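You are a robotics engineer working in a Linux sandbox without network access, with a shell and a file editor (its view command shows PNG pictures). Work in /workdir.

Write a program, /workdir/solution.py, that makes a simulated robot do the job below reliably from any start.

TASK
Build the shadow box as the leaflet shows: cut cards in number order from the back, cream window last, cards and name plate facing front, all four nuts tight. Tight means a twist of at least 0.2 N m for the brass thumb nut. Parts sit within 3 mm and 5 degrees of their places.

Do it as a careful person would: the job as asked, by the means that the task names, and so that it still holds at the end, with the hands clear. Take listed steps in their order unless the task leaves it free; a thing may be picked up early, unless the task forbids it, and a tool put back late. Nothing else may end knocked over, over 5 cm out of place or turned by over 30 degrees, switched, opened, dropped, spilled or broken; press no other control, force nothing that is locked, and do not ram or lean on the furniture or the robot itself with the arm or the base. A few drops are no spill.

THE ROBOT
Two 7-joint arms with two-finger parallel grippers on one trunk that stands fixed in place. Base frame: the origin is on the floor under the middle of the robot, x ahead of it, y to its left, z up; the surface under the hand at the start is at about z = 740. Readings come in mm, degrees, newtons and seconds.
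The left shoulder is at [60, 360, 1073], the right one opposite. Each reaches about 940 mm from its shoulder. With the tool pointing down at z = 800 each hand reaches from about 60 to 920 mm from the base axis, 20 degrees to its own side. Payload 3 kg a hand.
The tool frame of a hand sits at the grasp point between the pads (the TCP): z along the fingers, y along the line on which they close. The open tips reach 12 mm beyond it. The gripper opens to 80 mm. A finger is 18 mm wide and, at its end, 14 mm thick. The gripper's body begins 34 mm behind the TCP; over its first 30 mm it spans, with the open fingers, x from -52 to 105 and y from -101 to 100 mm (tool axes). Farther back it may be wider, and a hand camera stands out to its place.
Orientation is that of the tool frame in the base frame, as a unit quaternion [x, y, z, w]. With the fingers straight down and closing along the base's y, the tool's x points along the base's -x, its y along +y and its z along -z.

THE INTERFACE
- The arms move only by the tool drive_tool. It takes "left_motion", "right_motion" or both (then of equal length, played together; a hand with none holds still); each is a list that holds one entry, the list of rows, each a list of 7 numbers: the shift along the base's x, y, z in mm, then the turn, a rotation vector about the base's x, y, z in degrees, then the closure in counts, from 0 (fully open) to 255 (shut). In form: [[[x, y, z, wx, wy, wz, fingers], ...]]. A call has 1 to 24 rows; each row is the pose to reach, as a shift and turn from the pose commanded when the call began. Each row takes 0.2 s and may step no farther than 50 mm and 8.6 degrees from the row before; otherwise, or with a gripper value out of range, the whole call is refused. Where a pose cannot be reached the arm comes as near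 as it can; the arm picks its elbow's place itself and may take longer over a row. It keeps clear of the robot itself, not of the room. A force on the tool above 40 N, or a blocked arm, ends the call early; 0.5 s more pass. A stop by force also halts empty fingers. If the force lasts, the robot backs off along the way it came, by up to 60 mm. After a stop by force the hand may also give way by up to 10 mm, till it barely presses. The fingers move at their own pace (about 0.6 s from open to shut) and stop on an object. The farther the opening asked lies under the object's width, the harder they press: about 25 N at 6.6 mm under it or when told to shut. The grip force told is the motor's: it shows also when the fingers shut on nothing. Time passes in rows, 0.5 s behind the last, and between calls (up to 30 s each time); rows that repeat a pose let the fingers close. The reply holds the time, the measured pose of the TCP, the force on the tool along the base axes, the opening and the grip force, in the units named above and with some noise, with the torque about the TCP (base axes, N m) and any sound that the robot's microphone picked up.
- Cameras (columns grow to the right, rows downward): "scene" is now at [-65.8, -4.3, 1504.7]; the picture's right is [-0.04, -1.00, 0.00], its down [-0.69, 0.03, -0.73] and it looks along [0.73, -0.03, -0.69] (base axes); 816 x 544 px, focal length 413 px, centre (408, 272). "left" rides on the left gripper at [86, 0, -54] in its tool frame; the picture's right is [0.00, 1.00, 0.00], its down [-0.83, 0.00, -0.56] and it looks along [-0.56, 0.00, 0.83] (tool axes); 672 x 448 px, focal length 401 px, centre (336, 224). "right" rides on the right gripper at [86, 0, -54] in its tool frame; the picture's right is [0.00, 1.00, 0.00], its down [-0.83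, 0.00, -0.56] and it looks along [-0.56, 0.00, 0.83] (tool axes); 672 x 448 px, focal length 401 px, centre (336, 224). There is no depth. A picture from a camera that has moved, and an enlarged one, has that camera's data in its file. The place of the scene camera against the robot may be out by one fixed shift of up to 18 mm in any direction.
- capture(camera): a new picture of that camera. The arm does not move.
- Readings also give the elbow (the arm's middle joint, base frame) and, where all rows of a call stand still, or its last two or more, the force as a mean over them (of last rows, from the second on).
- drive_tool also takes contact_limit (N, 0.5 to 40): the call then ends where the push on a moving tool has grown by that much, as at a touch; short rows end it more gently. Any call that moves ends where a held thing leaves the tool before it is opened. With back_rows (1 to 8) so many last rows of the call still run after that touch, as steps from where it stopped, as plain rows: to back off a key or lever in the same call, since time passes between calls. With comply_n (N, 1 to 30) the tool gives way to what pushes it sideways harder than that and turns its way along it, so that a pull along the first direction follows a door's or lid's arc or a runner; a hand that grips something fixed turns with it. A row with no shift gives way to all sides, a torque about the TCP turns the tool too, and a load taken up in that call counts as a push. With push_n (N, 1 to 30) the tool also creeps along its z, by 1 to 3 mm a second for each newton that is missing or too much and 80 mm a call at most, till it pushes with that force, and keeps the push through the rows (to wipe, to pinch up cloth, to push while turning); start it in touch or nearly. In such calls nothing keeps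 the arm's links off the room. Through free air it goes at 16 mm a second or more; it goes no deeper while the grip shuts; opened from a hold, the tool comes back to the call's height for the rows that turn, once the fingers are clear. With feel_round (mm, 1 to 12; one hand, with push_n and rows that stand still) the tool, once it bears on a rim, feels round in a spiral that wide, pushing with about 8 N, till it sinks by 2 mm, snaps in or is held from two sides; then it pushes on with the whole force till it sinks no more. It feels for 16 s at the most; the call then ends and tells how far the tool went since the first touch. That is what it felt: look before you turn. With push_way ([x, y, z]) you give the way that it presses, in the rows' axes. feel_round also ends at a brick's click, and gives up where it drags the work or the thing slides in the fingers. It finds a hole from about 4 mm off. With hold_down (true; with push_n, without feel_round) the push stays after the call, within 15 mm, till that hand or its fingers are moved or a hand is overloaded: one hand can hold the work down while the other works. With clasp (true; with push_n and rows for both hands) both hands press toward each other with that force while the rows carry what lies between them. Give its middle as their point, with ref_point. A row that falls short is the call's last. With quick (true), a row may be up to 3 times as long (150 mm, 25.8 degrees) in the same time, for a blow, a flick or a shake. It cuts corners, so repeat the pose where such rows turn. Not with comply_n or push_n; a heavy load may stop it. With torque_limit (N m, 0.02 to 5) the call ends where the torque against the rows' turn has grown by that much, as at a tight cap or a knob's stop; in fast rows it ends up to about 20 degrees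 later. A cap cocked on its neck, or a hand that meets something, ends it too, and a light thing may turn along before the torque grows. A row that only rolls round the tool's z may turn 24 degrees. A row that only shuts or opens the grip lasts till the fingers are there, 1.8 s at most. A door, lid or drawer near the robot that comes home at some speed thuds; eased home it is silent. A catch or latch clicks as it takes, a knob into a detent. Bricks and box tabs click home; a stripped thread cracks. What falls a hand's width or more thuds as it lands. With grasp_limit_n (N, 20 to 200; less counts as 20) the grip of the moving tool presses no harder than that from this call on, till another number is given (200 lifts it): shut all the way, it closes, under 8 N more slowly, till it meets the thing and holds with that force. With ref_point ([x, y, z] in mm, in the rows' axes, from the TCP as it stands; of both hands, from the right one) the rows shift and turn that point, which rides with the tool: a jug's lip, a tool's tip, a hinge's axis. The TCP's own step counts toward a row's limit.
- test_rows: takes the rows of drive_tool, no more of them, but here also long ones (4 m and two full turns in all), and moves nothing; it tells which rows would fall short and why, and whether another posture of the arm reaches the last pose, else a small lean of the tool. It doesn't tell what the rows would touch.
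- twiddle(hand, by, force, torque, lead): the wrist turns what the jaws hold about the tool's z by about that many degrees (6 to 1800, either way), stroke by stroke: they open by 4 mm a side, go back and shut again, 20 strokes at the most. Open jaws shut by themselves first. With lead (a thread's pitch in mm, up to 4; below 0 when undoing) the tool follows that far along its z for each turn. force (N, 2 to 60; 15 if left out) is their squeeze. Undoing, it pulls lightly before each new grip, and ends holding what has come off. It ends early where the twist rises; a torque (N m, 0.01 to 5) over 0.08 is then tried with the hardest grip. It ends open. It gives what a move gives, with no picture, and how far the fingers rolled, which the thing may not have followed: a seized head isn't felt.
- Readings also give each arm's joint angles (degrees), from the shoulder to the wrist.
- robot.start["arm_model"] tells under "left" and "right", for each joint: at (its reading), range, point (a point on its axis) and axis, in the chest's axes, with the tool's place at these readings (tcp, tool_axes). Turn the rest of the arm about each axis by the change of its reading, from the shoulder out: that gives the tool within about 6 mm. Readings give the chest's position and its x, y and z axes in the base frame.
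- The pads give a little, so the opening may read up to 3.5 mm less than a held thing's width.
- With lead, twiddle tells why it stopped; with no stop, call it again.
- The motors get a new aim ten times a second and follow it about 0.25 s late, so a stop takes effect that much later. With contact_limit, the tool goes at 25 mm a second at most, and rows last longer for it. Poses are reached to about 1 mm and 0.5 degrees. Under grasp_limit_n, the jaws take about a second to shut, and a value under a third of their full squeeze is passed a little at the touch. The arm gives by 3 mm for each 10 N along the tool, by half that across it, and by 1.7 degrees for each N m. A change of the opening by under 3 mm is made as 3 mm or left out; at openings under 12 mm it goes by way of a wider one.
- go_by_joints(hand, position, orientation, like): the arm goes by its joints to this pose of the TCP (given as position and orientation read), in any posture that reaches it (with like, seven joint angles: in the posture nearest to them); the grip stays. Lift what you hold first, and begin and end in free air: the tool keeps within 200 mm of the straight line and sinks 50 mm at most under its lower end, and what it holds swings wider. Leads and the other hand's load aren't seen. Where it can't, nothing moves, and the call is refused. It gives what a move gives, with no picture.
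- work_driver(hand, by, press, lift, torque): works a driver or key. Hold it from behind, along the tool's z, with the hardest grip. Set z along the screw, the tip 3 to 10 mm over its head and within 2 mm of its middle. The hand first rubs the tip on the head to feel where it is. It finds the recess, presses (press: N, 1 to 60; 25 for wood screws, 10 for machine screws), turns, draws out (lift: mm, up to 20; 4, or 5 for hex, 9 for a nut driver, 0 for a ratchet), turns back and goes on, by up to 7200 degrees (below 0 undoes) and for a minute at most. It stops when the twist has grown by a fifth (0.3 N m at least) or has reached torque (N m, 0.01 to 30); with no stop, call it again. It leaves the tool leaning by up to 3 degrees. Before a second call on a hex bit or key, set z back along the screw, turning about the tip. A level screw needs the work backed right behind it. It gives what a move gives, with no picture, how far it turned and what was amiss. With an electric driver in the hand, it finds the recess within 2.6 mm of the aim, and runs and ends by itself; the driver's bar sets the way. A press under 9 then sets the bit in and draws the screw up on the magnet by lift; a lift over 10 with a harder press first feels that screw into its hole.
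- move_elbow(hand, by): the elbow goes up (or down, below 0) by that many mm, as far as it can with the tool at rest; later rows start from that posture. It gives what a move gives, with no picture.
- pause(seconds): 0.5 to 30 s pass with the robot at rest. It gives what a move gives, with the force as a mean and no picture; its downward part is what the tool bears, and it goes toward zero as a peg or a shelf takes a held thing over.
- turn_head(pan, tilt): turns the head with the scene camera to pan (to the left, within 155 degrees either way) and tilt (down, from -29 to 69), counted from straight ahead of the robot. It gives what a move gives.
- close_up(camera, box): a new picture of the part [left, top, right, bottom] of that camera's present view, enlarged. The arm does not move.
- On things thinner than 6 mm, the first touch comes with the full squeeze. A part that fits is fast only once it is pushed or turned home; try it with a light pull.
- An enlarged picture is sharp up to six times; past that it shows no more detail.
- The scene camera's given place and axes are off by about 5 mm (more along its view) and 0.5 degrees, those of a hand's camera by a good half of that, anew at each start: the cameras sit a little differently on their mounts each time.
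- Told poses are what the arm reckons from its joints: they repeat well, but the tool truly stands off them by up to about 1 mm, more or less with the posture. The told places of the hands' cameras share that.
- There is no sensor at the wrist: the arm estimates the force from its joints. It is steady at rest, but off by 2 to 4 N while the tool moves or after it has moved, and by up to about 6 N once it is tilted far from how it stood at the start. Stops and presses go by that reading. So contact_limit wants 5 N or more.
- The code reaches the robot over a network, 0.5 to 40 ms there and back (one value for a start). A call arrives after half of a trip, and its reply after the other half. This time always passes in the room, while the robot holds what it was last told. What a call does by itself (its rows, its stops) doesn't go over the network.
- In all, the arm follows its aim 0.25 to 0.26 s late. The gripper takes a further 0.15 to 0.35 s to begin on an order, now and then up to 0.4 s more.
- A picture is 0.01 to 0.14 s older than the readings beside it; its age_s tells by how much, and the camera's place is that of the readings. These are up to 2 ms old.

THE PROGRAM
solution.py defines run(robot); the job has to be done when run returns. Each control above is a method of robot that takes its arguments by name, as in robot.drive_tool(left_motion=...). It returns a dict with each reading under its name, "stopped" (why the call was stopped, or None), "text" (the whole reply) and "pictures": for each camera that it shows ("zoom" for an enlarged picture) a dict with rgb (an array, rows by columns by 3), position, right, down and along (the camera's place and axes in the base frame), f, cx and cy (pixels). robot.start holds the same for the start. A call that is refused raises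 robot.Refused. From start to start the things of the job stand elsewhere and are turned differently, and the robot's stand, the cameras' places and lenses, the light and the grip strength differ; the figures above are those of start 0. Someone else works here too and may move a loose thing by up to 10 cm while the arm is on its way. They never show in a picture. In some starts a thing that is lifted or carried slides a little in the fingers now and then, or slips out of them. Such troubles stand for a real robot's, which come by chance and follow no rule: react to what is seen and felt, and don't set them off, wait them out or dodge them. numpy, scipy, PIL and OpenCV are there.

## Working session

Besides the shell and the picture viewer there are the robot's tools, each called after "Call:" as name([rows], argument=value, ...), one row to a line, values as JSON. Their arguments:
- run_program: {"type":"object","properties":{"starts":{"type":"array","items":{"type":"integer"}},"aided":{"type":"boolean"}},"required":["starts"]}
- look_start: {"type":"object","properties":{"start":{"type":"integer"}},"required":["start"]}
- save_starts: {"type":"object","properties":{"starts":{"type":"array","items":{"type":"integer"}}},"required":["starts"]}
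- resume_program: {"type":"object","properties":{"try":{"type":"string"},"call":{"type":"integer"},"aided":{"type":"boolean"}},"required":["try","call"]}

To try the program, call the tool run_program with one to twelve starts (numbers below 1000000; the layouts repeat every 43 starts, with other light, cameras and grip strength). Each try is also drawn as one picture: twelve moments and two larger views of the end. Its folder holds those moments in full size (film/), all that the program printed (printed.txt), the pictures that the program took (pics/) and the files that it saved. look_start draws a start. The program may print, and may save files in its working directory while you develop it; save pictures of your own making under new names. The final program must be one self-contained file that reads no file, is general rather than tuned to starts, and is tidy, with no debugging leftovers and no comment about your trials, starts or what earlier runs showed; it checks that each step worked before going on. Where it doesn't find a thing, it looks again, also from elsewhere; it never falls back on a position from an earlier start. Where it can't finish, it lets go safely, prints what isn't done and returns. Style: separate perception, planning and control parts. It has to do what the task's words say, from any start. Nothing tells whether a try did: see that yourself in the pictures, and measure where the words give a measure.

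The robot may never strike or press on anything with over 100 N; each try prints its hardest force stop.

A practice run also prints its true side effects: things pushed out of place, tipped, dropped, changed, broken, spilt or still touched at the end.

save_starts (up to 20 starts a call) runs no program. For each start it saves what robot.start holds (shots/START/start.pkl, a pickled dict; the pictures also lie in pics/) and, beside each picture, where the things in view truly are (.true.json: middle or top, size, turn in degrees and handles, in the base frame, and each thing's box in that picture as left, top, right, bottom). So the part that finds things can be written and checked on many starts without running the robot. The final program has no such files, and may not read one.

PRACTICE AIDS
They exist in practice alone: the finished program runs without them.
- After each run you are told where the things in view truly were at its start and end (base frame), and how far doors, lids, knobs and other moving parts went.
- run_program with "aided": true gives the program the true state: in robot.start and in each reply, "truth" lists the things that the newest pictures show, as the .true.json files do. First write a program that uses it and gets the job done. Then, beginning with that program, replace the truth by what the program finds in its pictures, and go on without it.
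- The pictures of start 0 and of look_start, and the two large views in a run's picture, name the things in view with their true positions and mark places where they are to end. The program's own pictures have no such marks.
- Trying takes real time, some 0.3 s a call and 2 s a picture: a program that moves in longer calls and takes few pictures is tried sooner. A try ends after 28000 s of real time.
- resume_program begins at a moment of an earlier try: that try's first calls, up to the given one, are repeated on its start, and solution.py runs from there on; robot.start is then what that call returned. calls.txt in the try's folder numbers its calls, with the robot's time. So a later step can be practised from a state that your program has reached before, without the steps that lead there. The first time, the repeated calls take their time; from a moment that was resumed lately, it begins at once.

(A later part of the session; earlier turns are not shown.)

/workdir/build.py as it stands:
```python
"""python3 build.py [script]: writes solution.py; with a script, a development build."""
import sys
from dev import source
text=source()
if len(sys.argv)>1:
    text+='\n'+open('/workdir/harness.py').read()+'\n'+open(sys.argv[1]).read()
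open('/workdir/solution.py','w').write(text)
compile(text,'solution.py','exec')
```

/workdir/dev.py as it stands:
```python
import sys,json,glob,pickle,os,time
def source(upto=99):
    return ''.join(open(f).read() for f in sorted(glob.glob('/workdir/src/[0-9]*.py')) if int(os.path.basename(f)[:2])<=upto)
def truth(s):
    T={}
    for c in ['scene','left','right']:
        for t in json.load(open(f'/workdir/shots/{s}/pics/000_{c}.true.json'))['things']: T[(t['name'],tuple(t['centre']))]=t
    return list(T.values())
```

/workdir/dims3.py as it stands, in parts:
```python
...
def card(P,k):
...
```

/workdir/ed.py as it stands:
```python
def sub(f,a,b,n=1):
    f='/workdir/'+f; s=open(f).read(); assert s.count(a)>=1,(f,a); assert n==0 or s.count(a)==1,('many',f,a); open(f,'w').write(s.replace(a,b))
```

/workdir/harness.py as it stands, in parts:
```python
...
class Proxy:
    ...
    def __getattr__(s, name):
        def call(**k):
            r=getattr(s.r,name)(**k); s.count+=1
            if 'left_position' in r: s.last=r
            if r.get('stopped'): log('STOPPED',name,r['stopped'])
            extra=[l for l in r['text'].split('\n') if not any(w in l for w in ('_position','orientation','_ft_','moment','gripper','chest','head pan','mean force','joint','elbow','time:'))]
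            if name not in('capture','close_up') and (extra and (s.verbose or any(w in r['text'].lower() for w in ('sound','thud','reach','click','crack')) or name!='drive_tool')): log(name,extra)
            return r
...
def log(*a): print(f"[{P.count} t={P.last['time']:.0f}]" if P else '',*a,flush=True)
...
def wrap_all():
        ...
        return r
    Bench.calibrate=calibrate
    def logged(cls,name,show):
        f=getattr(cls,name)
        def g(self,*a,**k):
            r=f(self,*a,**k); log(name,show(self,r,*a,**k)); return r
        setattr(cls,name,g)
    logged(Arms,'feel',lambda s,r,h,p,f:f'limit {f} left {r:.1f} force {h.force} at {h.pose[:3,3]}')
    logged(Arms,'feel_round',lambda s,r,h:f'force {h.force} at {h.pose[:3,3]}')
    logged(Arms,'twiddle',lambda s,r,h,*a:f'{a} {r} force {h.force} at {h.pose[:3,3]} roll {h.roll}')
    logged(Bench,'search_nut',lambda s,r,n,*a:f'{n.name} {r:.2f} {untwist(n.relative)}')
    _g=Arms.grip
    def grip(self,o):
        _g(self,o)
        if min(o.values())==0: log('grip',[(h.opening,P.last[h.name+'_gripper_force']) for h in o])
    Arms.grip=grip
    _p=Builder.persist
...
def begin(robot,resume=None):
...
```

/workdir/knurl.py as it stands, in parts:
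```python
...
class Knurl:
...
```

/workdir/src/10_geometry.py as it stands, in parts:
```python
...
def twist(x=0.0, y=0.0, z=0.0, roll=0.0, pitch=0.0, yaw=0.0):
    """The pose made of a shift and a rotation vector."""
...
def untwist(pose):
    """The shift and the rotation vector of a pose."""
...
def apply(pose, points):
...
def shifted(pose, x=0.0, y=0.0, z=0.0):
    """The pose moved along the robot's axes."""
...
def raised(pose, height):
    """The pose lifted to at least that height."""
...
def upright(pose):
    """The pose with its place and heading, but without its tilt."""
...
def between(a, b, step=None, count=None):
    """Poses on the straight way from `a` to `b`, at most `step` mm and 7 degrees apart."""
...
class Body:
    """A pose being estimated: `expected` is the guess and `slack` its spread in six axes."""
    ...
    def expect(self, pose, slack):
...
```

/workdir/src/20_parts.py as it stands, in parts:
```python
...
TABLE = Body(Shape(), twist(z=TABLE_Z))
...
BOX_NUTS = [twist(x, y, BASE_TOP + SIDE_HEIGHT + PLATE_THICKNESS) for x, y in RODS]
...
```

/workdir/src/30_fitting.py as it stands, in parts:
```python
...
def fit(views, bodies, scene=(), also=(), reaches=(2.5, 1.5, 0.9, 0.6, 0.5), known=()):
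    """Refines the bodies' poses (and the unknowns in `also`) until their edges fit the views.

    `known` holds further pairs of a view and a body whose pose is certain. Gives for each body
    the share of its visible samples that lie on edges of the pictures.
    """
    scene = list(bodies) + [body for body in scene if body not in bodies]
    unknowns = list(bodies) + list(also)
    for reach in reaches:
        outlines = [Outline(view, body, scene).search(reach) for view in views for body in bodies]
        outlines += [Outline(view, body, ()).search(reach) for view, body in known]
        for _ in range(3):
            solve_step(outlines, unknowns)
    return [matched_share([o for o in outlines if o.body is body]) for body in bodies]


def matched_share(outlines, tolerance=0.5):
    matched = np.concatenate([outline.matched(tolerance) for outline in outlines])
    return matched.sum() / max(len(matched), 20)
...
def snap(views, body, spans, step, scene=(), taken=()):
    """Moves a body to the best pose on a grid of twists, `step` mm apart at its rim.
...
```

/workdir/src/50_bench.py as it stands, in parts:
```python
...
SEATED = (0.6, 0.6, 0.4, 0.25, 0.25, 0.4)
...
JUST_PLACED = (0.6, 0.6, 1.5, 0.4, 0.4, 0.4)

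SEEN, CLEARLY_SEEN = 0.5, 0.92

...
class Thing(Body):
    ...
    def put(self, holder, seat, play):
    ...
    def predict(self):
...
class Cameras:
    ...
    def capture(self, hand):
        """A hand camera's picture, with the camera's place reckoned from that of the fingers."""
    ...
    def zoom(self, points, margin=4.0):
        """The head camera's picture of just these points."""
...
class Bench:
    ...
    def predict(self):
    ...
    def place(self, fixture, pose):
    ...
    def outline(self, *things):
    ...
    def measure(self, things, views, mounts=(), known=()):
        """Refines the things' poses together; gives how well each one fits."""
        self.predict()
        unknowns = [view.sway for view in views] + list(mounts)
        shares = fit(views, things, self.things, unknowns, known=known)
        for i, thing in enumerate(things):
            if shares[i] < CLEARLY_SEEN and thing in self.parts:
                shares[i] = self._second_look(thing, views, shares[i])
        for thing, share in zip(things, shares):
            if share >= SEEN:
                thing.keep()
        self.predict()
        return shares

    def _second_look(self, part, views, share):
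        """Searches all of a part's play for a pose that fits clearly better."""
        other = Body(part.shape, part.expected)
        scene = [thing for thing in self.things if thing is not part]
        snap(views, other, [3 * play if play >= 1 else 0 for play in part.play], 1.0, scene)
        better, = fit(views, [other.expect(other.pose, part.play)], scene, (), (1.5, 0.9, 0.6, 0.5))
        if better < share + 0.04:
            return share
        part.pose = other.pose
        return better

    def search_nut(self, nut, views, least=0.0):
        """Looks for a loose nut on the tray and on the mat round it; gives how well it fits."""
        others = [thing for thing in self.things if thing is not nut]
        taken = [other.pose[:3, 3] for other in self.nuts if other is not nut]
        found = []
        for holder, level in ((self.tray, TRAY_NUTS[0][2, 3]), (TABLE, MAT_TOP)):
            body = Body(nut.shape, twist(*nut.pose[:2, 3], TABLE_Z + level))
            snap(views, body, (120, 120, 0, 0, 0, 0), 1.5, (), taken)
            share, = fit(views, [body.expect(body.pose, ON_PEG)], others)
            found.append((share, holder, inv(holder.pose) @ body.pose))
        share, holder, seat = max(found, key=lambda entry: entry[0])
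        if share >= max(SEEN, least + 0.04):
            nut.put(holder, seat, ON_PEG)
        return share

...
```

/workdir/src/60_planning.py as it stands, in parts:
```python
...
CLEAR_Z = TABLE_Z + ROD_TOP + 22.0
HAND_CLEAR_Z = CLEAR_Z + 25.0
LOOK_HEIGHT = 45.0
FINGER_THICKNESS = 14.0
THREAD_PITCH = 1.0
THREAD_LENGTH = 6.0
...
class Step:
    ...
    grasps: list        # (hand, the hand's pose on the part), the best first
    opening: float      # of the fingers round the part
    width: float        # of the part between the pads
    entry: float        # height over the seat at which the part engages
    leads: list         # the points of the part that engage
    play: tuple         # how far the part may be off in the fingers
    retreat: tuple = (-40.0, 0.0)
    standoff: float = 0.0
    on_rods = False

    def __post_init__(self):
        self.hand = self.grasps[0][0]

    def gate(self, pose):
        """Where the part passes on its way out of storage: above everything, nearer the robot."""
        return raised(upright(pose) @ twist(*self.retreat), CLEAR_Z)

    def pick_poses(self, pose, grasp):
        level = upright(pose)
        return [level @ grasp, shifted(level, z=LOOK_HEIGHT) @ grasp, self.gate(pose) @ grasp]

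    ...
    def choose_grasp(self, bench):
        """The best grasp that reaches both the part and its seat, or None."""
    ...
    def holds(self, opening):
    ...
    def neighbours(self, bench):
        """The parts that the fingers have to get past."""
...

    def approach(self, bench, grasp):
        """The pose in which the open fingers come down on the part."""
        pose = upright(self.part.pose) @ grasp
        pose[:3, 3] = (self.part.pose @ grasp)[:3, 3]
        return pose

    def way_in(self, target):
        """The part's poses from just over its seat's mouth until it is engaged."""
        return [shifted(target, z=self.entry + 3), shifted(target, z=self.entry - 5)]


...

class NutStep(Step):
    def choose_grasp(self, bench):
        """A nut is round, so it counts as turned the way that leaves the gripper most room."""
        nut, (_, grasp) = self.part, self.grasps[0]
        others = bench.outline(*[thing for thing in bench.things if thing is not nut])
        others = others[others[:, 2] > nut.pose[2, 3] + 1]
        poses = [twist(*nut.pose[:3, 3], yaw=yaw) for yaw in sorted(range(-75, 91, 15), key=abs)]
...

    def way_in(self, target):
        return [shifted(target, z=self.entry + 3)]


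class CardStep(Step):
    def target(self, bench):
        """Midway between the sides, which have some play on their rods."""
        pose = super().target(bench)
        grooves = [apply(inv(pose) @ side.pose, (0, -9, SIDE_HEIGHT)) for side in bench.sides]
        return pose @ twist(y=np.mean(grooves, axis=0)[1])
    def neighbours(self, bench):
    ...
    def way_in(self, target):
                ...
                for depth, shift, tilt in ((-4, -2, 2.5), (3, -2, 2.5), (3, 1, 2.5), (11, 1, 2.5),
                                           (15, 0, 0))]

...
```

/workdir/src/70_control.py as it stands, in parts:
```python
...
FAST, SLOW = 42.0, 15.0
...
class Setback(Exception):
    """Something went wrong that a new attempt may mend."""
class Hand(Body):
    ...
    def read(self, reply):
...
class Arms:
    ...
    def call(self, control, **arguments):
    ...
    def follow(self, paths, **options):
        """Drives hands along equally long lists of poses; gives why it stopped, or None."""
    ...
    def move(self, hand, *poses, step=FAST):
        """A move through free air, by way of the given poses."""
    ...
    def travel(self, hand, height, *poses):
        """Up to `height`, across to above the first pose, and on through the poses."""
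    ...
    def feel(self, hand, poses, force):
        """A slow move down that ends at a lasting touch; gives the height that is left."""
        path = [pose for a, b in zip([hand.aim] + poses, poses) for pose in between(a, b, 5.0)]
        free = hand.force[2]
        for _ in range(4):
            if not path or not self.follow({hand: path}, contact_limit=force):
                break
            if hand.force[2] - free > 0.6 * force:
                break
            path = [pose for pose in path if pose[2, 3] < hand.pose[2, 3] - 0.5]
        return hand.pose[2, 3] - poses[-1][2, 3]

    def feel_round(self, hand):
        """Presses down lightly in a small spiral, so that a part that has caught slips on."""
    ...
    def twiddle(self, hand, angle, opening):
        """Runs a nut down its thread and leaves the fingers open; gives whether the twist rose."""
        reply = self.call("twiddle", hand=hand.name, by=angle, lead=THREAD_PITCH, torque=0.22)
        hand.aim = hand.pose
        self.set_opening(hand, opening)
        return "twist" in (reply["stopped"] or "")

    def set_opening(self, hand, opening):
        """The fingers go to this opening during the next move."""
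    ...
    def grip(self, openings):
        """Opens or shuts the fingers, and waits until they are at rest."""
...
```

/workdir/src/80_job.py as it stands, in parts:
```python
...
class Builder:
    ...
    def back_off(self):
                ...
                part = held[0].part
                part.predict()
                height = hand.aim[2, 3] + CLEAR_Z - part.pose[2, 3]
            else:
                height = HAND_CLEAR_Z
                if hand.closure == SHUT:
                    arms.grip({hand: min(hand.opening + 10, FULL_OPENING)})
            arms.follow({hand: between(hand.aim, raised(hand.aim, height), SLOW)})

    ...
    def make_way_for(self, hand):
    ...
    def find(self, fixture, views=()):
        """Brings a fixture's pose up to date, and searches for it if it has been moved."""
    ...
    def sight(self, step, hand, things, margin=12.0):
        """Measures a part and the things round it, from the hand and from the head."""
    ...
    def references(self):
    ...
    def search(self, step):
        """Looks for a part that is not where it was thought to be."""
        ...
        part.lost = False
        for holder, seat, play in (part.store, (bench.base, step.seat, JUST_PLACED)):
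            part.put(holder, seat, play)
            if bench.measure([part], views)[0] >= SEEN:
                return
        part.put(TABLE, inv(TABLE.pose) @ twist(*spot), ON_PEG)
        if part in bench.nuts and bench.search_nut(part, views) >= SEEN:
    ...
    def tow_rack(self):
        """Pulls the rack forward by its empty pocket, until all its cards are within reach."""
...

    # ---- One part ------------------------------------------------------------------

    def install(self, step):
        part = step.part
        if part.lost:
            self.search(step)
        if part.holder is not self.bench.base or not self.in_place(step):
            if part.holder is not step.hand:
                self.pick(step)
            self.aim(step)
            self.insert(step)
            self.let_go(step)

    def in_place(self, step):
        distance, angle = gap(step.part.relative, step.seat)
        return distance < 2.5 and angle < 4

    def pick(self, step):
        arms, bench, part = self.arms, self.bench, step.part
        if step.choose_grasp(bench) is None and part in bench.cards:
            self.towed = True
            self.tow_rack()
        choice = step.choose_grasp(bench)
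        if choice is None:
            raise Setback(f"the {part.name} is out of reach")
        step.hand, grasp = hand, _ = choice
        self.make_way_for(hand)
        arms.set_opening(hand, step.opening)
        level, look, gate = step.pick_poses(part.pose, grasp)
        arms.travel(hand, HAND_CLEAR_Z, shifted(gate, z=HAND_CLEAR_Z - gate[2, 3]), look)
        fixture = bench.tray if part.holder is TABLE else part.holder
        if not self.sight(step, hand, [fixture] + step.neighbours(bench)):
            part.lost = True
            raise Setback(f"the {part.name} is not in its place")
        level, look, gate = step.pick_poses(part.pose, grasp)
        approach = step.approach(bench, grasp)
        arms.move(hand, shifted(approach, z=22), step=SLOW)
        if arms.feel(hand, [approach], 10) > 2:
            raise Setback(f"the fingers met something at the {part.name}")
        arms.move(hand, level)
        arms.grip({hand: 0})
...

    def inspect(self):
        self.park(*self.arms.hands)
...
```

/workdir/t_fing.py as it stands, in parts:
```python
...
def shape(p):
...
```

View /tmp/a.png

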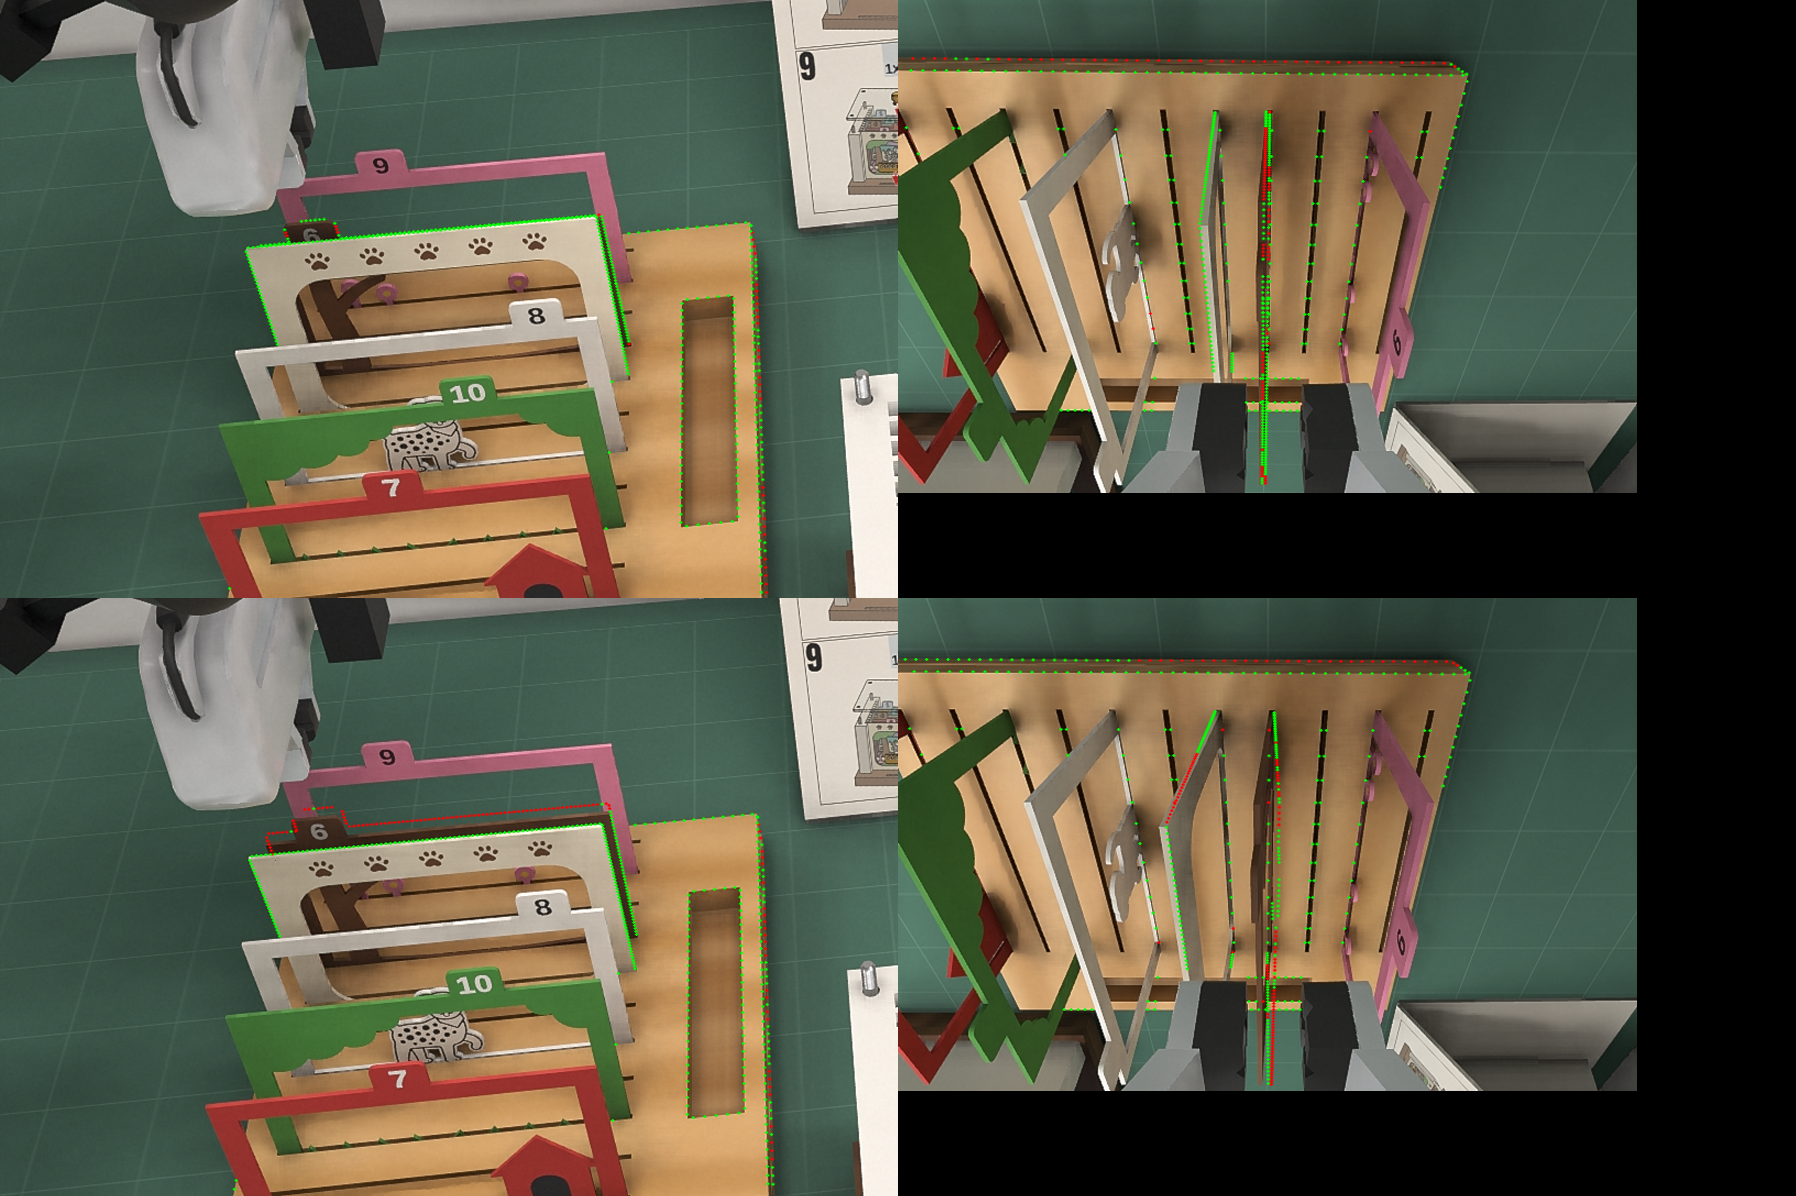

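```bash
cd /workdir; python3 - <<'E'
from ed import sub
sub('src/50_bench.py','''        shares = fit(views, things, self.things, unknowns, known=known)
        for i, thing in enumerate(things):
            if shares[i] < CLEARLY_SEEN and thing in self.parts:
                shares[i] = self._second_look(thing, views, shares[i])
''','''        for _ in range(3):
            shares = fit(views, things, self.things, unknowns, known=known)
            moved = [self._second_look(thing, views, share) for thing, share in zip(things, shares)
                     if share < CLEARLY_SEEN and thing in self.parts]
            if not any(moved):
                break
''')
sub('src/50_bench.py','''        """Searches all of a part's play for a pose that fits clearly better."""''','''        """Searches all of a part's play for a pose that fits clearly better; tells if it found one."""''')
sub('src/50_bench.py','''        if better < share + 0.04:
            return share
        part.pose = other.pose
        return better
''','''        if better > share + 0.04:
            part.pose = other.pose
        return part.pose is other.pose
''')
E
python3 t_m.py | tail -12
```

```text
030_start4 (224, 225) sway [0.08 0.3  0.53] [-0.22 -0.06  0.36]
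     brown card 6 0.81 [ 1.73  0.27 -0.35 -0.08 -3.2  -0.51] [46.37  0.38 11.64 -0.06 -1.47 -0.42]
     rack 0.85 [-0.5   0.01  0.    0.    0.    0.02] [666.2  187.11   0.     0.     0.     0.02]
     cream window 1.0 [-0.63  0.06  0.24  0.06  1.28  0.17] [21.69  0.22 12.59  0.07  3.11  0.23]
030_start4 (235, 236) sway [-0.15  0.1   0.98] [-1.25  0.29  0.35]
     brown card 6 0.8 [-1.23 -0.09  0.32 -0.01 -0.17 -0.13] [46.67  0.29 12.   -0.01 -1.88 -0.15]
     rack 0.82 [-1.02  0.11  0.    0.    0.    0.03] [665.68 187.21   0.     0.     0.     0.03]
     cream window 0.97 [-0.82 -0.02 -0.16  0.01  0.05 -0.05] [23.21  0.3  11.85  0.02  3.17 -0.06]
030_start4 (257, 258) sway [-0.03 -0.26  0.25] [-0.36  0.22  0.06]
     brown card 6 0.97 [-2.24  0.17 -0.85  0.16 -2.22  0.23] [45.86 -0.5  11.25  0.08 -3.59  0.01]
     rack 0.8 [-0.14  0.41  0.    0.    0.    0.04] [666.56 187.51   0.     0.     0.     0.04]
     cream window 0.9 [-3.25  0.41  0.06  0.03 -5.62  0.27] [21.61  0.14 12.25  0.03 -2.17  0.15]
```

```bash
cd /workdir; python3 - <<'E'
from ed import sub
s=open('src/60_planning.py').read()
a=s.index('    def approach(self, bench, grasp):\n        """Midway'); b=s.index('    def way_in(self, target):\n        """One corner')
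s=s[:a]+'''    def tops_beside(self, bench, pose):
        """Where other cards' tops cross the fingers' closing line, measured from this card."""
        points = apply(inv(pose), bench.outline(self.part, *self.neighbours(bench)))
        points = points[len(self.part.shape.points):]
        return points[(np.abs(points[:, 0]) < 12) & (points[:, 2] < 12), 1]

    def approach(self, bench, grasp):
        """Midway between this card's tab and the tops in line with it."""
        pose = self.centred(grasp)
        tops = self.tops_beside(bench, pose)
        play, outside = (self.opening - self.width) / 2, self.opening / 2 + FINGER_THICKNESS
        low = max([-play, *tops[tops < 0] + outside])
        high = min([play, *tops[tops > 0] - outside])
        return pose @ twist(y=(low + high) / 2)

    def nudge(self, bench, grasp, room):
        """A fingertip's stroke that tips the nearest card away, if it leaves less than `room`."""
        pose = self.centred(grasp)
        nearest = min(self.tops_beside(bench, pose), key=abs, default=np.inf)
        if abs(nearest) - self.width / 2 - FINGER_THICKNESS >= room:
            return None
        away = math.copysign(1, nearest)
        start = pose @ twist(y=nearest - away * (self.opening + FINGER_THICKNESS) / 2, z=-9)
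        return start, twist(y=9 * away)

'''+s[b:]
open('src/60_planning.py','w').write(s)
sub('src/60_planning.py','''    def approach(self, bench, grasp):
        """The pose in which the open fingers come down on the part."""
        pose = upright(self.part.pose) @ grasp
        pose[:3, 3] = (self.part.pose @ grasp)[:3, 3]
        return pose
''','''    def centred(self, grasp):
        """The grasp on the part as it leans, but with the hand untilted."""
        pose = upright(self.part.pose) @ grasp
        pose[:3, 3] = (self.part.pose @ grasp)[:3, 3]
        return pose

    def approach(self, bench, grasp):
        """The pose in which the open fingers come down on the part."""
        return self.centred(grasp)

    def nudge(self, bench, grasp, room):
        return None

    def in_place(self):
        """Whether the points that engage are where they belong."""
        miss = apply(self.part.relative, self.leads) - apply(self.seat, self.leads)
        return norm(miss[:, :2], axis=1).max() < 2.5 and miss[:, 2].max() < self.tolerance
''')
sub('src/60_planning.py','''    on_rods = False
''','''    on_rods = False
    threaded = False
    tolerance = 1.6     # height over the seat that still counts as home
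    look_back = 0.0     # how far in front of the part the hand's camera looks at it
''')
sub('src/60_planning.py','''shifted(level, z=LOOK_HEIGHT) @ grasp, self.gate(pose) @ grasp]''','''level @ twist(-self.look_back, 0, LOOK_HEIGHT) @ grasp,
                self.gate(pose) @ grasp]''')
sub('src/60_planning.py','''class NutStep(Step):
''','''class NutStep(Step):
    threaded = True
    tolerance = 0.9

''')
sub('src/60_planning.py','''class CardStep(Step):
''','''class CardStep(Step):
    tolerance = 2.0
    look_back = 28.0

''')
sub('src/70_control.py','''        free = hand.force[2]
        for _ in range(4):
            if not path or not self.follow({hand: path}, contact_limit=force):
                break
            if hand.force[2] - free > 0.6 * force:
                break
            path = [pose for pose in path if pose[2, 3] < hand.pose[2, 3] - 0.5]
''','''        free, height = hand.force[2], np.inf
        while path and self.follow({hand: path}, contact_limit=force):
            if hand.force[2] - free > 0.6 * force or hand.pose[2, 3] > height - 1:
                break
            height = hand.pose[2, 3]
            path = [pose for pose in path if pose[2, 3] < height - 0.5]
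''')
sub('src/70_control.py','''        """Runs a nut down its thread and leaves the fingers open; gives whether the twist rose."""
        reply = self.call("twiddle", hand=hand.name, by=angle, lead=THREAD_PITCH, torque=0.22)
        hand.aim = hand.pose
        self.set_opening(hand, opening)
        return "twist" in (reply["stopped"] or "")''','''        """Runs a nut down and leaves the fingers open; gives the turn made and why it stopped."""
        reply = self.call("twiddle", hand=hand.name, by=min(angle, 1800), lead=THREAD_PITCH,
                          torque=0.22)
        hand.aim = hand.pose
        self.set_opening(hand, opening)
        return abs(reply["fingers rolled"]), reply["stopped"]''')
sub('src/50_bench.py','''    def search_nut(self''','''    def search_seat(self, part, views, seat, height):
        """Looks for a part anywhere on its way down into a seat; gives how well it fits."""
        others = [thing for thing in self.things if thing is not part]
        body = Body(part.shape, self.base.pose @ seat @ twist(z=height / 2))
        snap(views, body, (1, 1, height / 2, 0, 0, 0), 1.0, others)
        share, = fit(views, [body.expect(body.pose, (1, 1, 1.5, 2, 2, 1))], others)
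        if share >= WELL_SEEN:
            part.put(self.base, inv(self.base.pose) @ body.pose, JUST_PLACED)
        return share

    def search_nut(self''')
sub('src/50_bench.py','SEEN, CLEARLY_SEEN = 0.5, 0.92','SEEN, WELL_SEEN, CLEARLY_SEEN = 0.5, 0.65, 0.92')
s=open('src/80_job.py').read()
a=s.index('    # ---- One part'); b=s.index('    def inspect(self):')
s=s[:a]+'''    # ---- One part ------------------------------------------------------------------

    def install(self, step):
        """Takes a part into its seat, from wherever earlier attempts have left it."""
        part = step.part
        if part.lost:
            self.search(step)
        on_base = part.holder is self.bench.base
        if on_base and step.threaded:
            self.reach_for(step)
        elif on_base and step.in_place():
            return
        else:
            if part.holder is not step.hand:
                self.lift(step, self.reach_for(step))
            self.aim(step)
            self.insert(step)
        if step.threaded:
            self.screw_down(step)
        self.let_go(step)

    def reach_for(self, step):
        """Brings the open fingers round a part; gives the grasp."""
        arms, bench, part = self.arms, self.bench, step.part
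        if step.choose_grasp(bench) is None and part in bench.cards:
            self.towed = True
            self.tow_rack()
        choice = step.choose_grasp(bench)
        if choice is None:
            raise Setback(f"the {part.name} is out of reach")
        step.hand, grasp = hand, _ = choice
        self.make_way_for(hand)
        arms.set_opening(hand, step.opening)
        _, look, gate = step.pick_poses(part.pose, grasp)
        arms.travel(hand, HAND_CLEAR_Z, shifted(gate, z=HAND_CLEAR_Z - gate[2, 3]), look)
        fixture = bench.tray if part.holder is TABLE else part.holder
        if not self.sight(step, hand, [fixture] + step.neighbours(bench)):
            part.lost = True
            raise Setback(f"the {part.name} is not in its place")
        if self.make_room(step, grasp, 2.5):
            raise Setback(f"another card leaned against the {part.name}")
        approach = step.approach(bench, grasp)
        arms.move(hand, shifted(approach, z=22), step=SLOW)
        if arms.feel(hand, [approach], 8) > 2:
            self.make_room(step, grasp, 8.0)
            raise Setback(f"the fingers met something at the {part.name}")
        return grasp

    def make_room(self, step, grasp, room):
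        """Tips a card that leans into the fingers' way aside; tells whether there was one."""
        arms, hand = self.arms, step.hand
        stroke = step.nudge(self.bench, grasp, room)
        if stroke:
            start, shift = stroke
            arms.move(hand, raised(hand.aim, start[2, 3] + 10), shifted(start, z=10), step=SLOW)
            arms.feel(hand, [start], 5)
            arms.follow({hand: between(hand.aim, hand.aim @ shift, 3.0)}, push_n=5)
            hand.aim = hand.pose
        return bool(stroke)

    def lift(self, step, grasp):
        arms, part, hand = self.arms, step.part, step.hand
        level, _, gate = step.pick_poses(part.pose, grasp)
        arms.set_opening(hand, 0)
        arms.move(hand, step.centred(grasp))
        arms.grip({hand: 0})
        if not step.holds(hand.opening):
            arms.grip({hand: step.opening})
            raise Setback(f"the fingers missed the {part.name}")
        if part.holder is self.bench.base:
            gate = shifted(level, z=step.entry + 24)
        part.put(hand, inv(grasp), step.play)
        arms.move(hand, level, shifted(level, z=3), shifted(level, z=24), step=8)
        arms.move(hand, gate)

    def aim(self, step):
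        """Holds the part over its seat, and measures both in the same pictures."""
        arms, bench, part, hand = self.arms, self.bench, step.part, step.hand
        hover = shifted(step.target(bench), z=step.entry + 10)
        way_in = raised(hover @ twist(-step.standoff), CLEAR_Z)
        arms.travel(hand, 0, way_in @ inv(part.relative), hover @ inv(part.relative))
        if not step.holds(hand.opening):
            raise Setback(f"the {part.name} has left the fingers")
        bench.predict()
        leads = apply(step.target(bench), step.leads)
        points = np.vstack([bench.outline(part), leads + (0, 0, step.entry - 15)])
        views = [self.cameras.zoom(points), self.cameras.capture(hand)]
        self.find(bench.base, views)
        if bench.measure([part] + self.references(), views)[0] < SEEN:
            raise Setback(f"the {part.name} is not to be seen in the fingers")

    def insert(self, step):
        """Lowers the part into its seat; a nut, onto the start of its thread."""
        arms, part, hand = self.arms, step.part, step.hand
        target = step.target(self.bench)
        path = step.way_in(target)
        arms.move(hand, path[0] @ inv(part.relative), step=SLOW)
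        part.predict()
        miss = (apply(path[0], step.leads) - apply(part.pose, step.leads)).mean(axis=0)
        path = [shifted(pose, *np.round(miss[:2])) @ inv(part.relative) for pose in path]
        left = arms.feel(hand, path[:-1], 7)
        if left < 2 or step.on_rods:
            left = arms.feel(hand, path[-1:], step.seating_force)
        for _ in range(3):
            if left < 1.5 or not step.on_rods:
                break
            arms.feel_round(hand)
            left = arms.feel(hand, [shifted(hand.aim, z=path[-1][2, 3] - hand.aim[2, 3])], 10)
        if hand.pose[2, 3] - path[-1][2, 3] > step.slack:
            raise Setback(f"the {part.name} does not go in")
        part.predict()
        part.put(self.bench.base, inv(self.bench.base.pose) @ part.pose, JUST_PLACED)

    def screw_down(self, step):
        """Runs the nut between the fingers down its rod, and tightens it."""
        arms, part, hand = self.arms, step.part, step.hand
        height = part.relative[2, 3] - step.seat[2, 3]
        lowest = (step.target(self.bench) @ step.grasps[0][1])[2, 3]
        turn, roll = 360 * (height / THREAD_PITCH + 0.8), hand.roll
        for _ in range(5):
            rolled, stopped = arms.twiddle(hand, turn, step.opening)
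            arms.move(hand, raised(hand.aim, lowest))
            turn -= rolled
            if stopped or turn < 30:
                break
        arms.roll(hand, roll - hand.roll)

    towed = False

    def let_go(self, step):
        """Opens the fingers, rises and checks that the part sits in its place."""
        arms, bench, part, hand = self.arms, self.bench, step.part, step.hand
        arms.grip({hand: step.opening})
        part.put(bench.base, step.seat, JUST_PLACED)
        arms.move(hand, shifted(hand.aim, z=LOOK_HEIGHT), step=SLOW)
        if not self.sight(step, hand, [thing for thing in self.references() if thing is not part], 4):
            part.lost = True
            raise Setback(f"the {part.name} is not in its seat")
        if not step.in_place():
            raise Setback(f"the {part.name} is not home")
        part.put(bench.base, part.relative, SEATED)

'''+s[b:]
open('src/80_job.py','w').write(s)
sub('src/80_job.py','''        for holder, seat, play in (part.store, (bench.base, step.seat, JUST_PLACED)):
            part.put(holder, seat, play)
            if bench.measure([part], views)[0] >= SEEN:
                return
''','''        part.put(*part.store)
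        if bench.measure([part], views)[0] >= WELL_SEEN:
            return
        if bench.search_seat(part, views, step.seat, step.entry) >= WELL_SEEN:
            return
''')
sub('src/80_job.py','''        part.predict()
        part.put(self.bench.base, inv(self.bench.base.pose) @ part.pose, JUST_PLACED)

    def screw_down(self, step):
        """Runs the nut between the fingers down its rod, and tightens it."""
        arms, part, hand = self.arms, step.part, step.hand
''','''
    def screw_down(self, step):
        """Runs the nut between the fingers down its rod, and tightens it."""
        arms, part, hand, base = self.arms, step.part, step.hand, self.bench.base
        part.predict()
        part.put(base, inv(base.pose) @ part.pose, JUST_PLACED)
''')
sub('src/60_planning.py','''        """The part's poses from just over its seat's mouth until it is engaged."""
        return [shifted(target, z=self.entry + 3), shifted(target, z=self.entry - 5)]''','''        """The part's poses from just over its seat's mouth until it is engaged, and then home."""
        return [shifted(target, z=self.entry + 3), shifted(target, z=self.entry - 5), target]''')
sub('src/60_planning.py','''        return [shifted(target, z=self.entry + 3)]''','''        return [shifted(target, z=height) for height in (self.entry + 3, self.entry + 1, THREAD_LENGTH - 2)]''')
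sub('src/60_planning.py','''                                           (15, 0, 0))]''','''                                           (15, 0, 0), (self.entry, 0, 0))]''')
sub('src/60_planning.py','''    tolerance = 1.6 ''','''    seating_force = 10.0
    slack = 2.0         # how far short of its way's end a part may stop
    tolerance = 1.6 ''')
sub('src/60_planning.py','''    tolerance = 0.9
''','''    seating_force = 5.0
    slack = 3.5
    tolerance = 0.9
''')
sub('harness.py',"logged(Arms,'feel_round'","logged(Bench,'search_seat',lambda s,r,n,*a:f'{n.name} {r:.2f} {untwist(n.relative)}')\n    logged(Arms,'feel_round'")
sub('harness.py',"if r.get('stopped'): log('STOPPED',name,r['stopped'])","if r.get('stopped'): log('STOPPED',name,r['stopped'][:110],r.get('left_position'),r.get('right_position'))")
E
grep -n "rolled" runs/021_start26/printed.txt | cut -c1-900 | tail -4
cat > e1.py <<'E'
def run(robot):
    b=begin(robot,'030_start4/mark_install14.pkl'); a=b.arms; h=a.right
    R=robot; h.read(robot.start)
    def go(z=0,d=0,c=255,n=1,hold=0,**k):
        rows=[[0,0,z*(i+1)/n,0,0,-d*(i+1)/n,c] for i in range(n)]
        t0=go.t; r=R.drive_tool(right_motion=[rows+rows[-1:]*hold],**k); h.read(r); go.t=r['time']
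        if r['stopped'] or 'crack' in r['text'] or 'sound' in r['text']: print('  !!',r['stopped'],[l for l in r['text'].split('\n') if 'sound' in l or 'crack' in l])
        return r
    go.t=0
    C=lambda w:int(255*(1-w/80))
    def to(j,w=39):
        go(0,0,C(w),2)
        while abs(j-h.roll)>3:
            d=np.clip(j-h.roll,-160,160); go(0,d,C(w),max(1,math.ceil(abs(d)/22)))
    nut=b.bench.nuts[0]; nut.put(b.bench.base,BOX_NUTS[0],SEATED)
    go(1.5,0,C(39)); to(-120); print(h.pose[:3,3],h.roll)
    K=Knurl(b,h,nut)
    def rep(tag,mid=1.5): print(f'{tag:22s} t={go.t:.0f} j7={h.roll:.0f}',K(mid),h.pose[:3,3],flush=True)
    go(0,0,255,2); go(0,0,255,2); rep('shut',0)
    for i in range(6): go(0,6,255,3); rep('slow 6')
    for i in range(2):
        go(0,80,255,4); rep('fast slip 80')
    for i in range(6):
        to(-120); rep('  back',0) if i==0 else 0
        go(0,144,255,6); rep('impact 39')
    for i in range(4):
        to(-120,60); go(0,168,255,7); rep('impact 60')
    for step in (70,48,25.5):
        try:
            to(-160); n=min(6,int(179/step)); go(0,step*n,255,n,quick=True); rep(f'quick {step}')
            for i in range(3):
                to(-160); go(0,step*n,255,n,quick=True); rep(f'quick {step}')
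        except R.Refused as e: print('refused',step,e)
    to(0)
E
cat knurl.py e1.py > d7.py; python3 build.py d7.py
```

```text
26:fingers rolled: 756.0
29:{'stopped': 'the twist at the wrist rose to the torque asked for', 'time': 708.2, 'left_position': [544.6, -60.2, 902.2], 'left_orientation': [0.665, 0.664, -0.241, 0.241], 'left_ft_force': [-1.4, -0.2, 1.5], 'left_mean force': [-1.29, -0.15, 1.56], 'left_moment': [0.2, -0.48, -0.05], 'left_gripper_width': 12.1, 'left_gripper_force': 0.0, 'left_joint angles': [19.1, 25.2, 20.3, 117.9, 61.8, 26.3, -108.2], 'left_elbow': [244.0, 265.9, 1326.0], 'right_position': [574.1, -281.0, 895.9], 'right_orientation': [-0.376, 0.927, 0.004, 0.003], 'right_ft_force': [1.0, -0.4, -1.0], 'right_mean force': [1.02, -0.43, -1.0], 'right_moment': [0.11, 0.07, 0.0], 'right_gripper_width': 39.8, 'right_gripper_force': 0.0, 'right_joint angles': [-0.8, 11.1, 9.3, 133.5, -2.2, 35.2, -34.1], 'right_elbow': [200.9, -349.0, 1366.9], 'chest position': [0.1, 0.1, 1073.0], 'chest axes': [[1.0, 0.0, 0.0], [0.0, 1.0
31:[420 t=744] twiddle ['fingers rolled: 360.0', 'strokes: 4']
55:fingers rolled: 360.0
```

Call:
resume_program(try="030_start4", call=517)

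```text
start 4: the program ran to its end; ended at 944 s after 102 calls; force stops 0; side effects: none; picture: runs/031_start4/film.png
truly, at the start (base frame, mm): shadow box base middle [611.0, -90.0, 814.0], turned 6.0 degrees; grooved side middle [665.0, 72.0, 808.0], turned 90.0 degrees; grooved side middle [665.0, -469.0, 814.0], turned -90.0 degrees; blue cut card middle [737.0, 187.0, 807.0], turned -90.0 degrees; yellow cut card middle [572.0, 187.0, 807.0], turned -90.0 degrees; purple cut card middle [667.0, 187.0, 807.0], turned -90.0 degrees; teal cut card middle [785.0, 187.0, 807.0], turned -90.0 degrees; beige cut card middle [620.0, 187.0, 807.0], turned -90.0 degrees; brown cut card middle [714.0, 187.0, 807.0], turned -90.0 degrees; red cut card middle [549.0, 187.0, 807.0], turned -90.0 degrees; white cut card middle [643.0, 187.0, 807.0], turned -90.0 degrees; pink cut card middle [761.0, 187.0, 807.0], turned -90.0 degrees; green cut card middle [596.0, 187.0, 808.0], turned -90.0 degrees; cream window card middle [690.0, 187.0, 808.0], turned -90.0 degrees; clear top plate middle [713.0, -338.0, 784.0], turned -90.0 degrees; brass name plate middle [560.0, -338.0, 769.0], turned -90.0 degrees
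truly, at the end (base frame, mm): shadow box base middle [481.0, -90.0, 814.0], turned -90.0 degrees; grooved side middle [490.0, -7.0, 818.0], turned 90.0 degrees; grooved side middle [488.0, -175.0, 818.0], turned -90.0 degrees; blue cut card middle [544.0, -91.0, 817.0], turned -90.0 degrees; yellow cut card middle [533.0, -91.0, 817.0], turned -90.0 degrees; purple cut card middle [522.0, -92.0, 817.0], turned -90.0 degrees; teal cut card middle [511.0, -92.0, 817.0], turned -90.0 degrees; beige cut card middle [500.0, -91.0, 817.0], turned -90.0 degrees; brown cut card middle [489.0, -91.0, 817.0], turned -90.0 degrees; red cut card middle [478.0, -92.0, 817.0], turned -90.0 degrees; white cut card middle [467.0, -91.0, 817.0], turned -90.0 degrees; pink cut card middle [456.0, -91.0, 817.0], turned -91.0 degrees; green cut card middle [445.0, -91.0, 817.0], turned -90.0 degrees; cream window card middle [434.0, -90.0, 817.0], turned -90.0 degrees; clear top plate middle [489.0, -91.0, 888.0], turned -90.0 degrees; brass name plate middle [405.0, -89.0, 766.0], turned -90.0 degrees
[549.6  -3.8 896.4] -119.1
shut                   t=843 j7=-119 nut -0.03 total  -0.03 q 0.17 0.98 [549.7  -3.8 896.4]
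slow 6                 t=844 j7=-113 nut  0.08 total   0.05 q 0.16 1.00 [549.9  -3.9 896.4]
slow 6                 t=846 j7=-108 nut  0.06 total   0.11 q 0.15 0.98 [549.6  -3.7 896.4]
slow 6                 t=847 j7=-102 nut  0.01 total   0.12 q 0.15 1.00 [549.4  -3.6 896.4]
slow 6                 t=848 j7=-96 nut  0.13 total   0.25 q 0.15 0.98 [549.4  -3.5 896.4]
slow 6                 t=849 j7=-91 nut  0.20 total   0.45 q 0.16 0.97 [549.1  -3.4 896.4]
slow 6                 t=851 j7=-85 nut  0.13 total   0.58 q 0.15 0.97 [549.3  -3.6 896.4]
fast slip 80           t=852 j7=-10 nut  0.09 total   0.67 q 0.21 0.97 [549.6  -3.8 896.4]
fast slip 80           t=854 j7=66 nut  0.12 total   0.79 q 0.23 1.00 [549.5  -3.3 896.3]
  back                 t=858 j7=-118 nut  0.05 total   0.85 q 0.19 0.94 [549.3  -4.  896.4]
impact 39              t=860 j7=18 nut  0.52 total   1.36 q 0.16 0.95 [550.   -3.8 895.6]
impact 39              t=866 j7=16 nut  0.37 total   1.73 q 0.16 0.96 [549.9  -4.3 895.7]
impact 39              t=872 j7=16 nut  0.49 total   2.22 q 0.19 0.96 [549.9  -4.4 895.8]
impact 39              t=878 j7=16 nut  0.23 total   2.45 q 0.17 0.96 [549.9  -4.4 895.6]
impact 39              t=883 j7=16 nut  0.24 total   2.69 q 0.17 0.99 [550.2  -5.1 895.8]
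impact 39              t=889 j7=17 nut  1.25 total   3.93 q 0.21 1.00 [550.5  -4.6 895.7]
impact 60              t=896 j7=39 nut  0.80 total   4.73 q 0.17 0.97 [550.6  -4.9 896.5]
impact 60              t=902 j7=39 nut  0.21 total   4.94 q 0.17 1.00 [549.3  -4.6 896.5]
impact 60              t=909 j7=38 nut  0.55 total   5.50 q 0.19 0.98 [550.1  -4.7 896.7]
impact 60              t=915 j7=39 nut  0.24 total   5.74 q 0.17 0.99 [549.9  -4.9 895.6]
refused 70 row 1 steps farther than a row can; nothing moved
refused 48 row 1 steps farther than a row can; nothing moved
quick 25.5             t=924 j7=-16 nut  0.06 total   5.79 q 0.20 0.98 [550.7  -4.8 896.4]
quick 25.5             t=930 j7=-16 nut  0.26 total   6.06 q 0.21 1.00 [551.   -4.5 896.4]
quick 25.5             t=935 j7=-16 nut  0.13 total   6.19 q 0.20 0.98 [550.8  -4.7 896.5]
quick 25.5             t=941 j7=-16 nut  0.68 total   6.87 q 0.19 0.97 [551.2  -4.2 896.4]
```

```bash
cd /workdir; python3 - <<'E'
s=open('e1.py').read(); s=s[:s.index("    go(0,0,255,2); go(0,0,255,2); rep('shut',0)")]
s+='''    def blows(step,pat,n):
        to(-185)
        rows=[[0,0,0,0,0,-step*(i+1),pat[i%len(pat)]] for i in range(n)]
        try: r=R.drive_tool(right_motion=[rows])
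        except R.Refused as e: print('refused',e); return
        h.read(r); t0=go.t; go.t=r['time']; rep(f'{step} {pat} {go.t-t0:.1f}s {r["stopped"]}',2)
    S=255
    for k in range(3):
        blows(12,[S,S,C(34),C(34)],24)
        blows(12,[S,C(34)],24)
        blows(23,[S,S,C(34),C(34)],12)
        blows(23,[S,C(40)],12)
        blows(6,[S,S,C(34)],24)
    to(0)
'''
open('e2.py','w').write(s)
E
cat knurl.py e2.py > d7.py; python3 build.py d7.py; grep -o "'fingers rolled': [0-9.]*" runs/021_start26/printed.txt
```

```text
'fingers rolled': 756.0
```

Call:
resume_program(try="030_start4", call=517)

```text
start 4: the program ran to its end; ended at 995 s after 95 calls; force stops 0; side effects: none; picture: runs/032_start4/film.png
truly, at the start (base frame, mm): shadow box base middle [611.0, -90.0, 814.0], turned 6.0 degrees; grooved side middle [665.0, 72.0, 808.0], turned 90.0 degrees; grooved side middle [665.0, -469.0, 814.0], turned -90.0 degrees; blue cut card middle [737.0, 187.0, 807.0], turned -90.0 degrees; yellow cut card middle [572.0, 187.0, 807.0], turned -90.0 degrees; purple cut card middle [667.0, 187.0, 807.0], turned -90.0 degrees; teal cut card middle [785.0, 187.0, 807.0], turned -90.0 degrees; beige cut card middle [620.0, 187.0, 807.0], turned -90.0 degrees; brown cut card middle [714.0, 187.0, 807.0], turned -90.0 degrees; red cut card middle [549.0, 187.0, 807.0], turned -90.0 degrees; white cut card middle [643.0, 187.0, 807.0], turned -90.0 degrees; pink cut card middle [761.0, 187.0, 807.0], turned -90.0 degrees; green cut card middle [596.0, 187.0, 808.0], turned -90.0 degrees; cream window card middle [690.0, 187.0, 808.0], turned -90.0 degrees; clear top plate middle [713.0, -338.0, 784.0], turned -90.0 degrees; brass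 name plate middle [560.0, -338.0, 769.0], turned -90.0 degrees
truly, at the end (base frame, mm): shadow box base middle [480.0, -90.0, 814.0], turned -90.0 degrees; grooved side middle [489.0, -7.0, 818.0], turned 90.0 degrees; grooved side middle [488.0, -175.0, 818.0], turned -90.0 degrees; blue cut card middle [543.0, -91.0, 817.0], turned -90.0 degrees; yellow cut card middle [532.0, -92.0, 817.0], turned -90.0 degrees; purple cut card middle [521.0, -92.0, 817.0], turned -90.0 degrees; teal cut card middle [510.0, -92.0, 817.0], turned -90.0 degrees; beige cut card middle [499.0, -91.0, 817.0], turned -90.0 degrees; brown cut card middle [488.0, -92.0, 817.0], turned -90.0 degrees; red cut card middle [477.0, -91.0, 817.0], turned -90.0 degrees; white cut card middle [466.0, -91.0, 817.0], turned -90.0 degrees; pink cut card middle [455.0, -91.0, 817.0], turned -90.0 degrees; green cut card middle [444.0, -91.0, 817.0], turned -90.0 degrees; cream window card middle [433.0, -91.0, 817.0], turned -90.0 degrees; clear top plate middle [489.0, -91.0, 888.0], turned -90.0 degrees; brass name plate middle [404.0, -90.0, 766.0], turned -90.0 degrees
[549.   -4.4 896.2] -119.0
12 [255, 255, 146, 146] 5.3s None t=849 j7=86 nut  1.57 total   1.57 q 0.29 0.98 [549.7  -4.1 895.7]
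12 [255, 146] 5.8s None t=861 j7=85 nut  1.43 total   3.00 q 0.26 0.99 [549.6  -4.1 895.6]
23 [255, 255, 146, 146] 3.4s None t=870 j7=75 nut  0.30 total   3.30 q 0.26 0.97 [549.7  -3.7 895.6]
23 [255, 127] 3.4s None t=879 j7=75 nut  0.61 total   3.90 q 0.25 0.95 [549.5  -3.8 896.1]
6 [255, 255, 146] 5.9s None t=891 j7=-49 nut  0.63 total   4.53 q 0.17 1.00 [549.7  -3.9 896. ]
12 [255, 255, 146, 146] 5.8s None t=900 j7=85 nut  0.71 total   5.24 q 0.27 0.99 [549.6  -3.6 895.7]
12 [255, 146] 5.9s None t=912 j7=86 nut  0.47 total   5.71 q 0.28 0.95 [549.5  -4.1 895.2]
23 [255, 255, 146, 146] 3.5s None t=922 j7=74 nut  0.53 total   6.24 q 0.26 1.00 [549.8  -3.8 895.4]
23 [255, 127] 3.4s None t=931 j7=75 nut  0.78 total   7.02 q 0.28 0.94 [549.9  -3.4 895.7]
6 [255, 255, 146] 5.8s None t=942 j7=-50 nut  0.37 total   7.39 q 0.18 1.00 [549.8  -3.5 895.5]
12 [255, 255, 146, 146] 5.8s None t=952 j7=86 nut  0.23 total   7.62 q 0.27 0.99 [549.3  -3.4 895.5]
12 [255, 146] 5.8s None t=964 j7=85 nut  0.84 total   8.46 q 0.28 0.98 [549.9  -3.8 895.6]
23 [255, 255, 146, 146] 3.0s None t=973 j7=75 nut  0.49 total   8.95 q 0.26 1.00 [549.6  -4.4 895.9]
23 [255, 127] 3.4s None t=982 j7=75 nut  0.92 total   9.87 q 0.26 0.96 [549.6  -3.6 896. ]
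6 [255, 255, 146] 3.3s stopped in row 14 (right hand): the held thing left the tool; the commanded pose is now the measured one t=991 j7=-107 nut  0.49 total  10.36 q 0.17 1.00 [549.7  -3.6 895.4]
```

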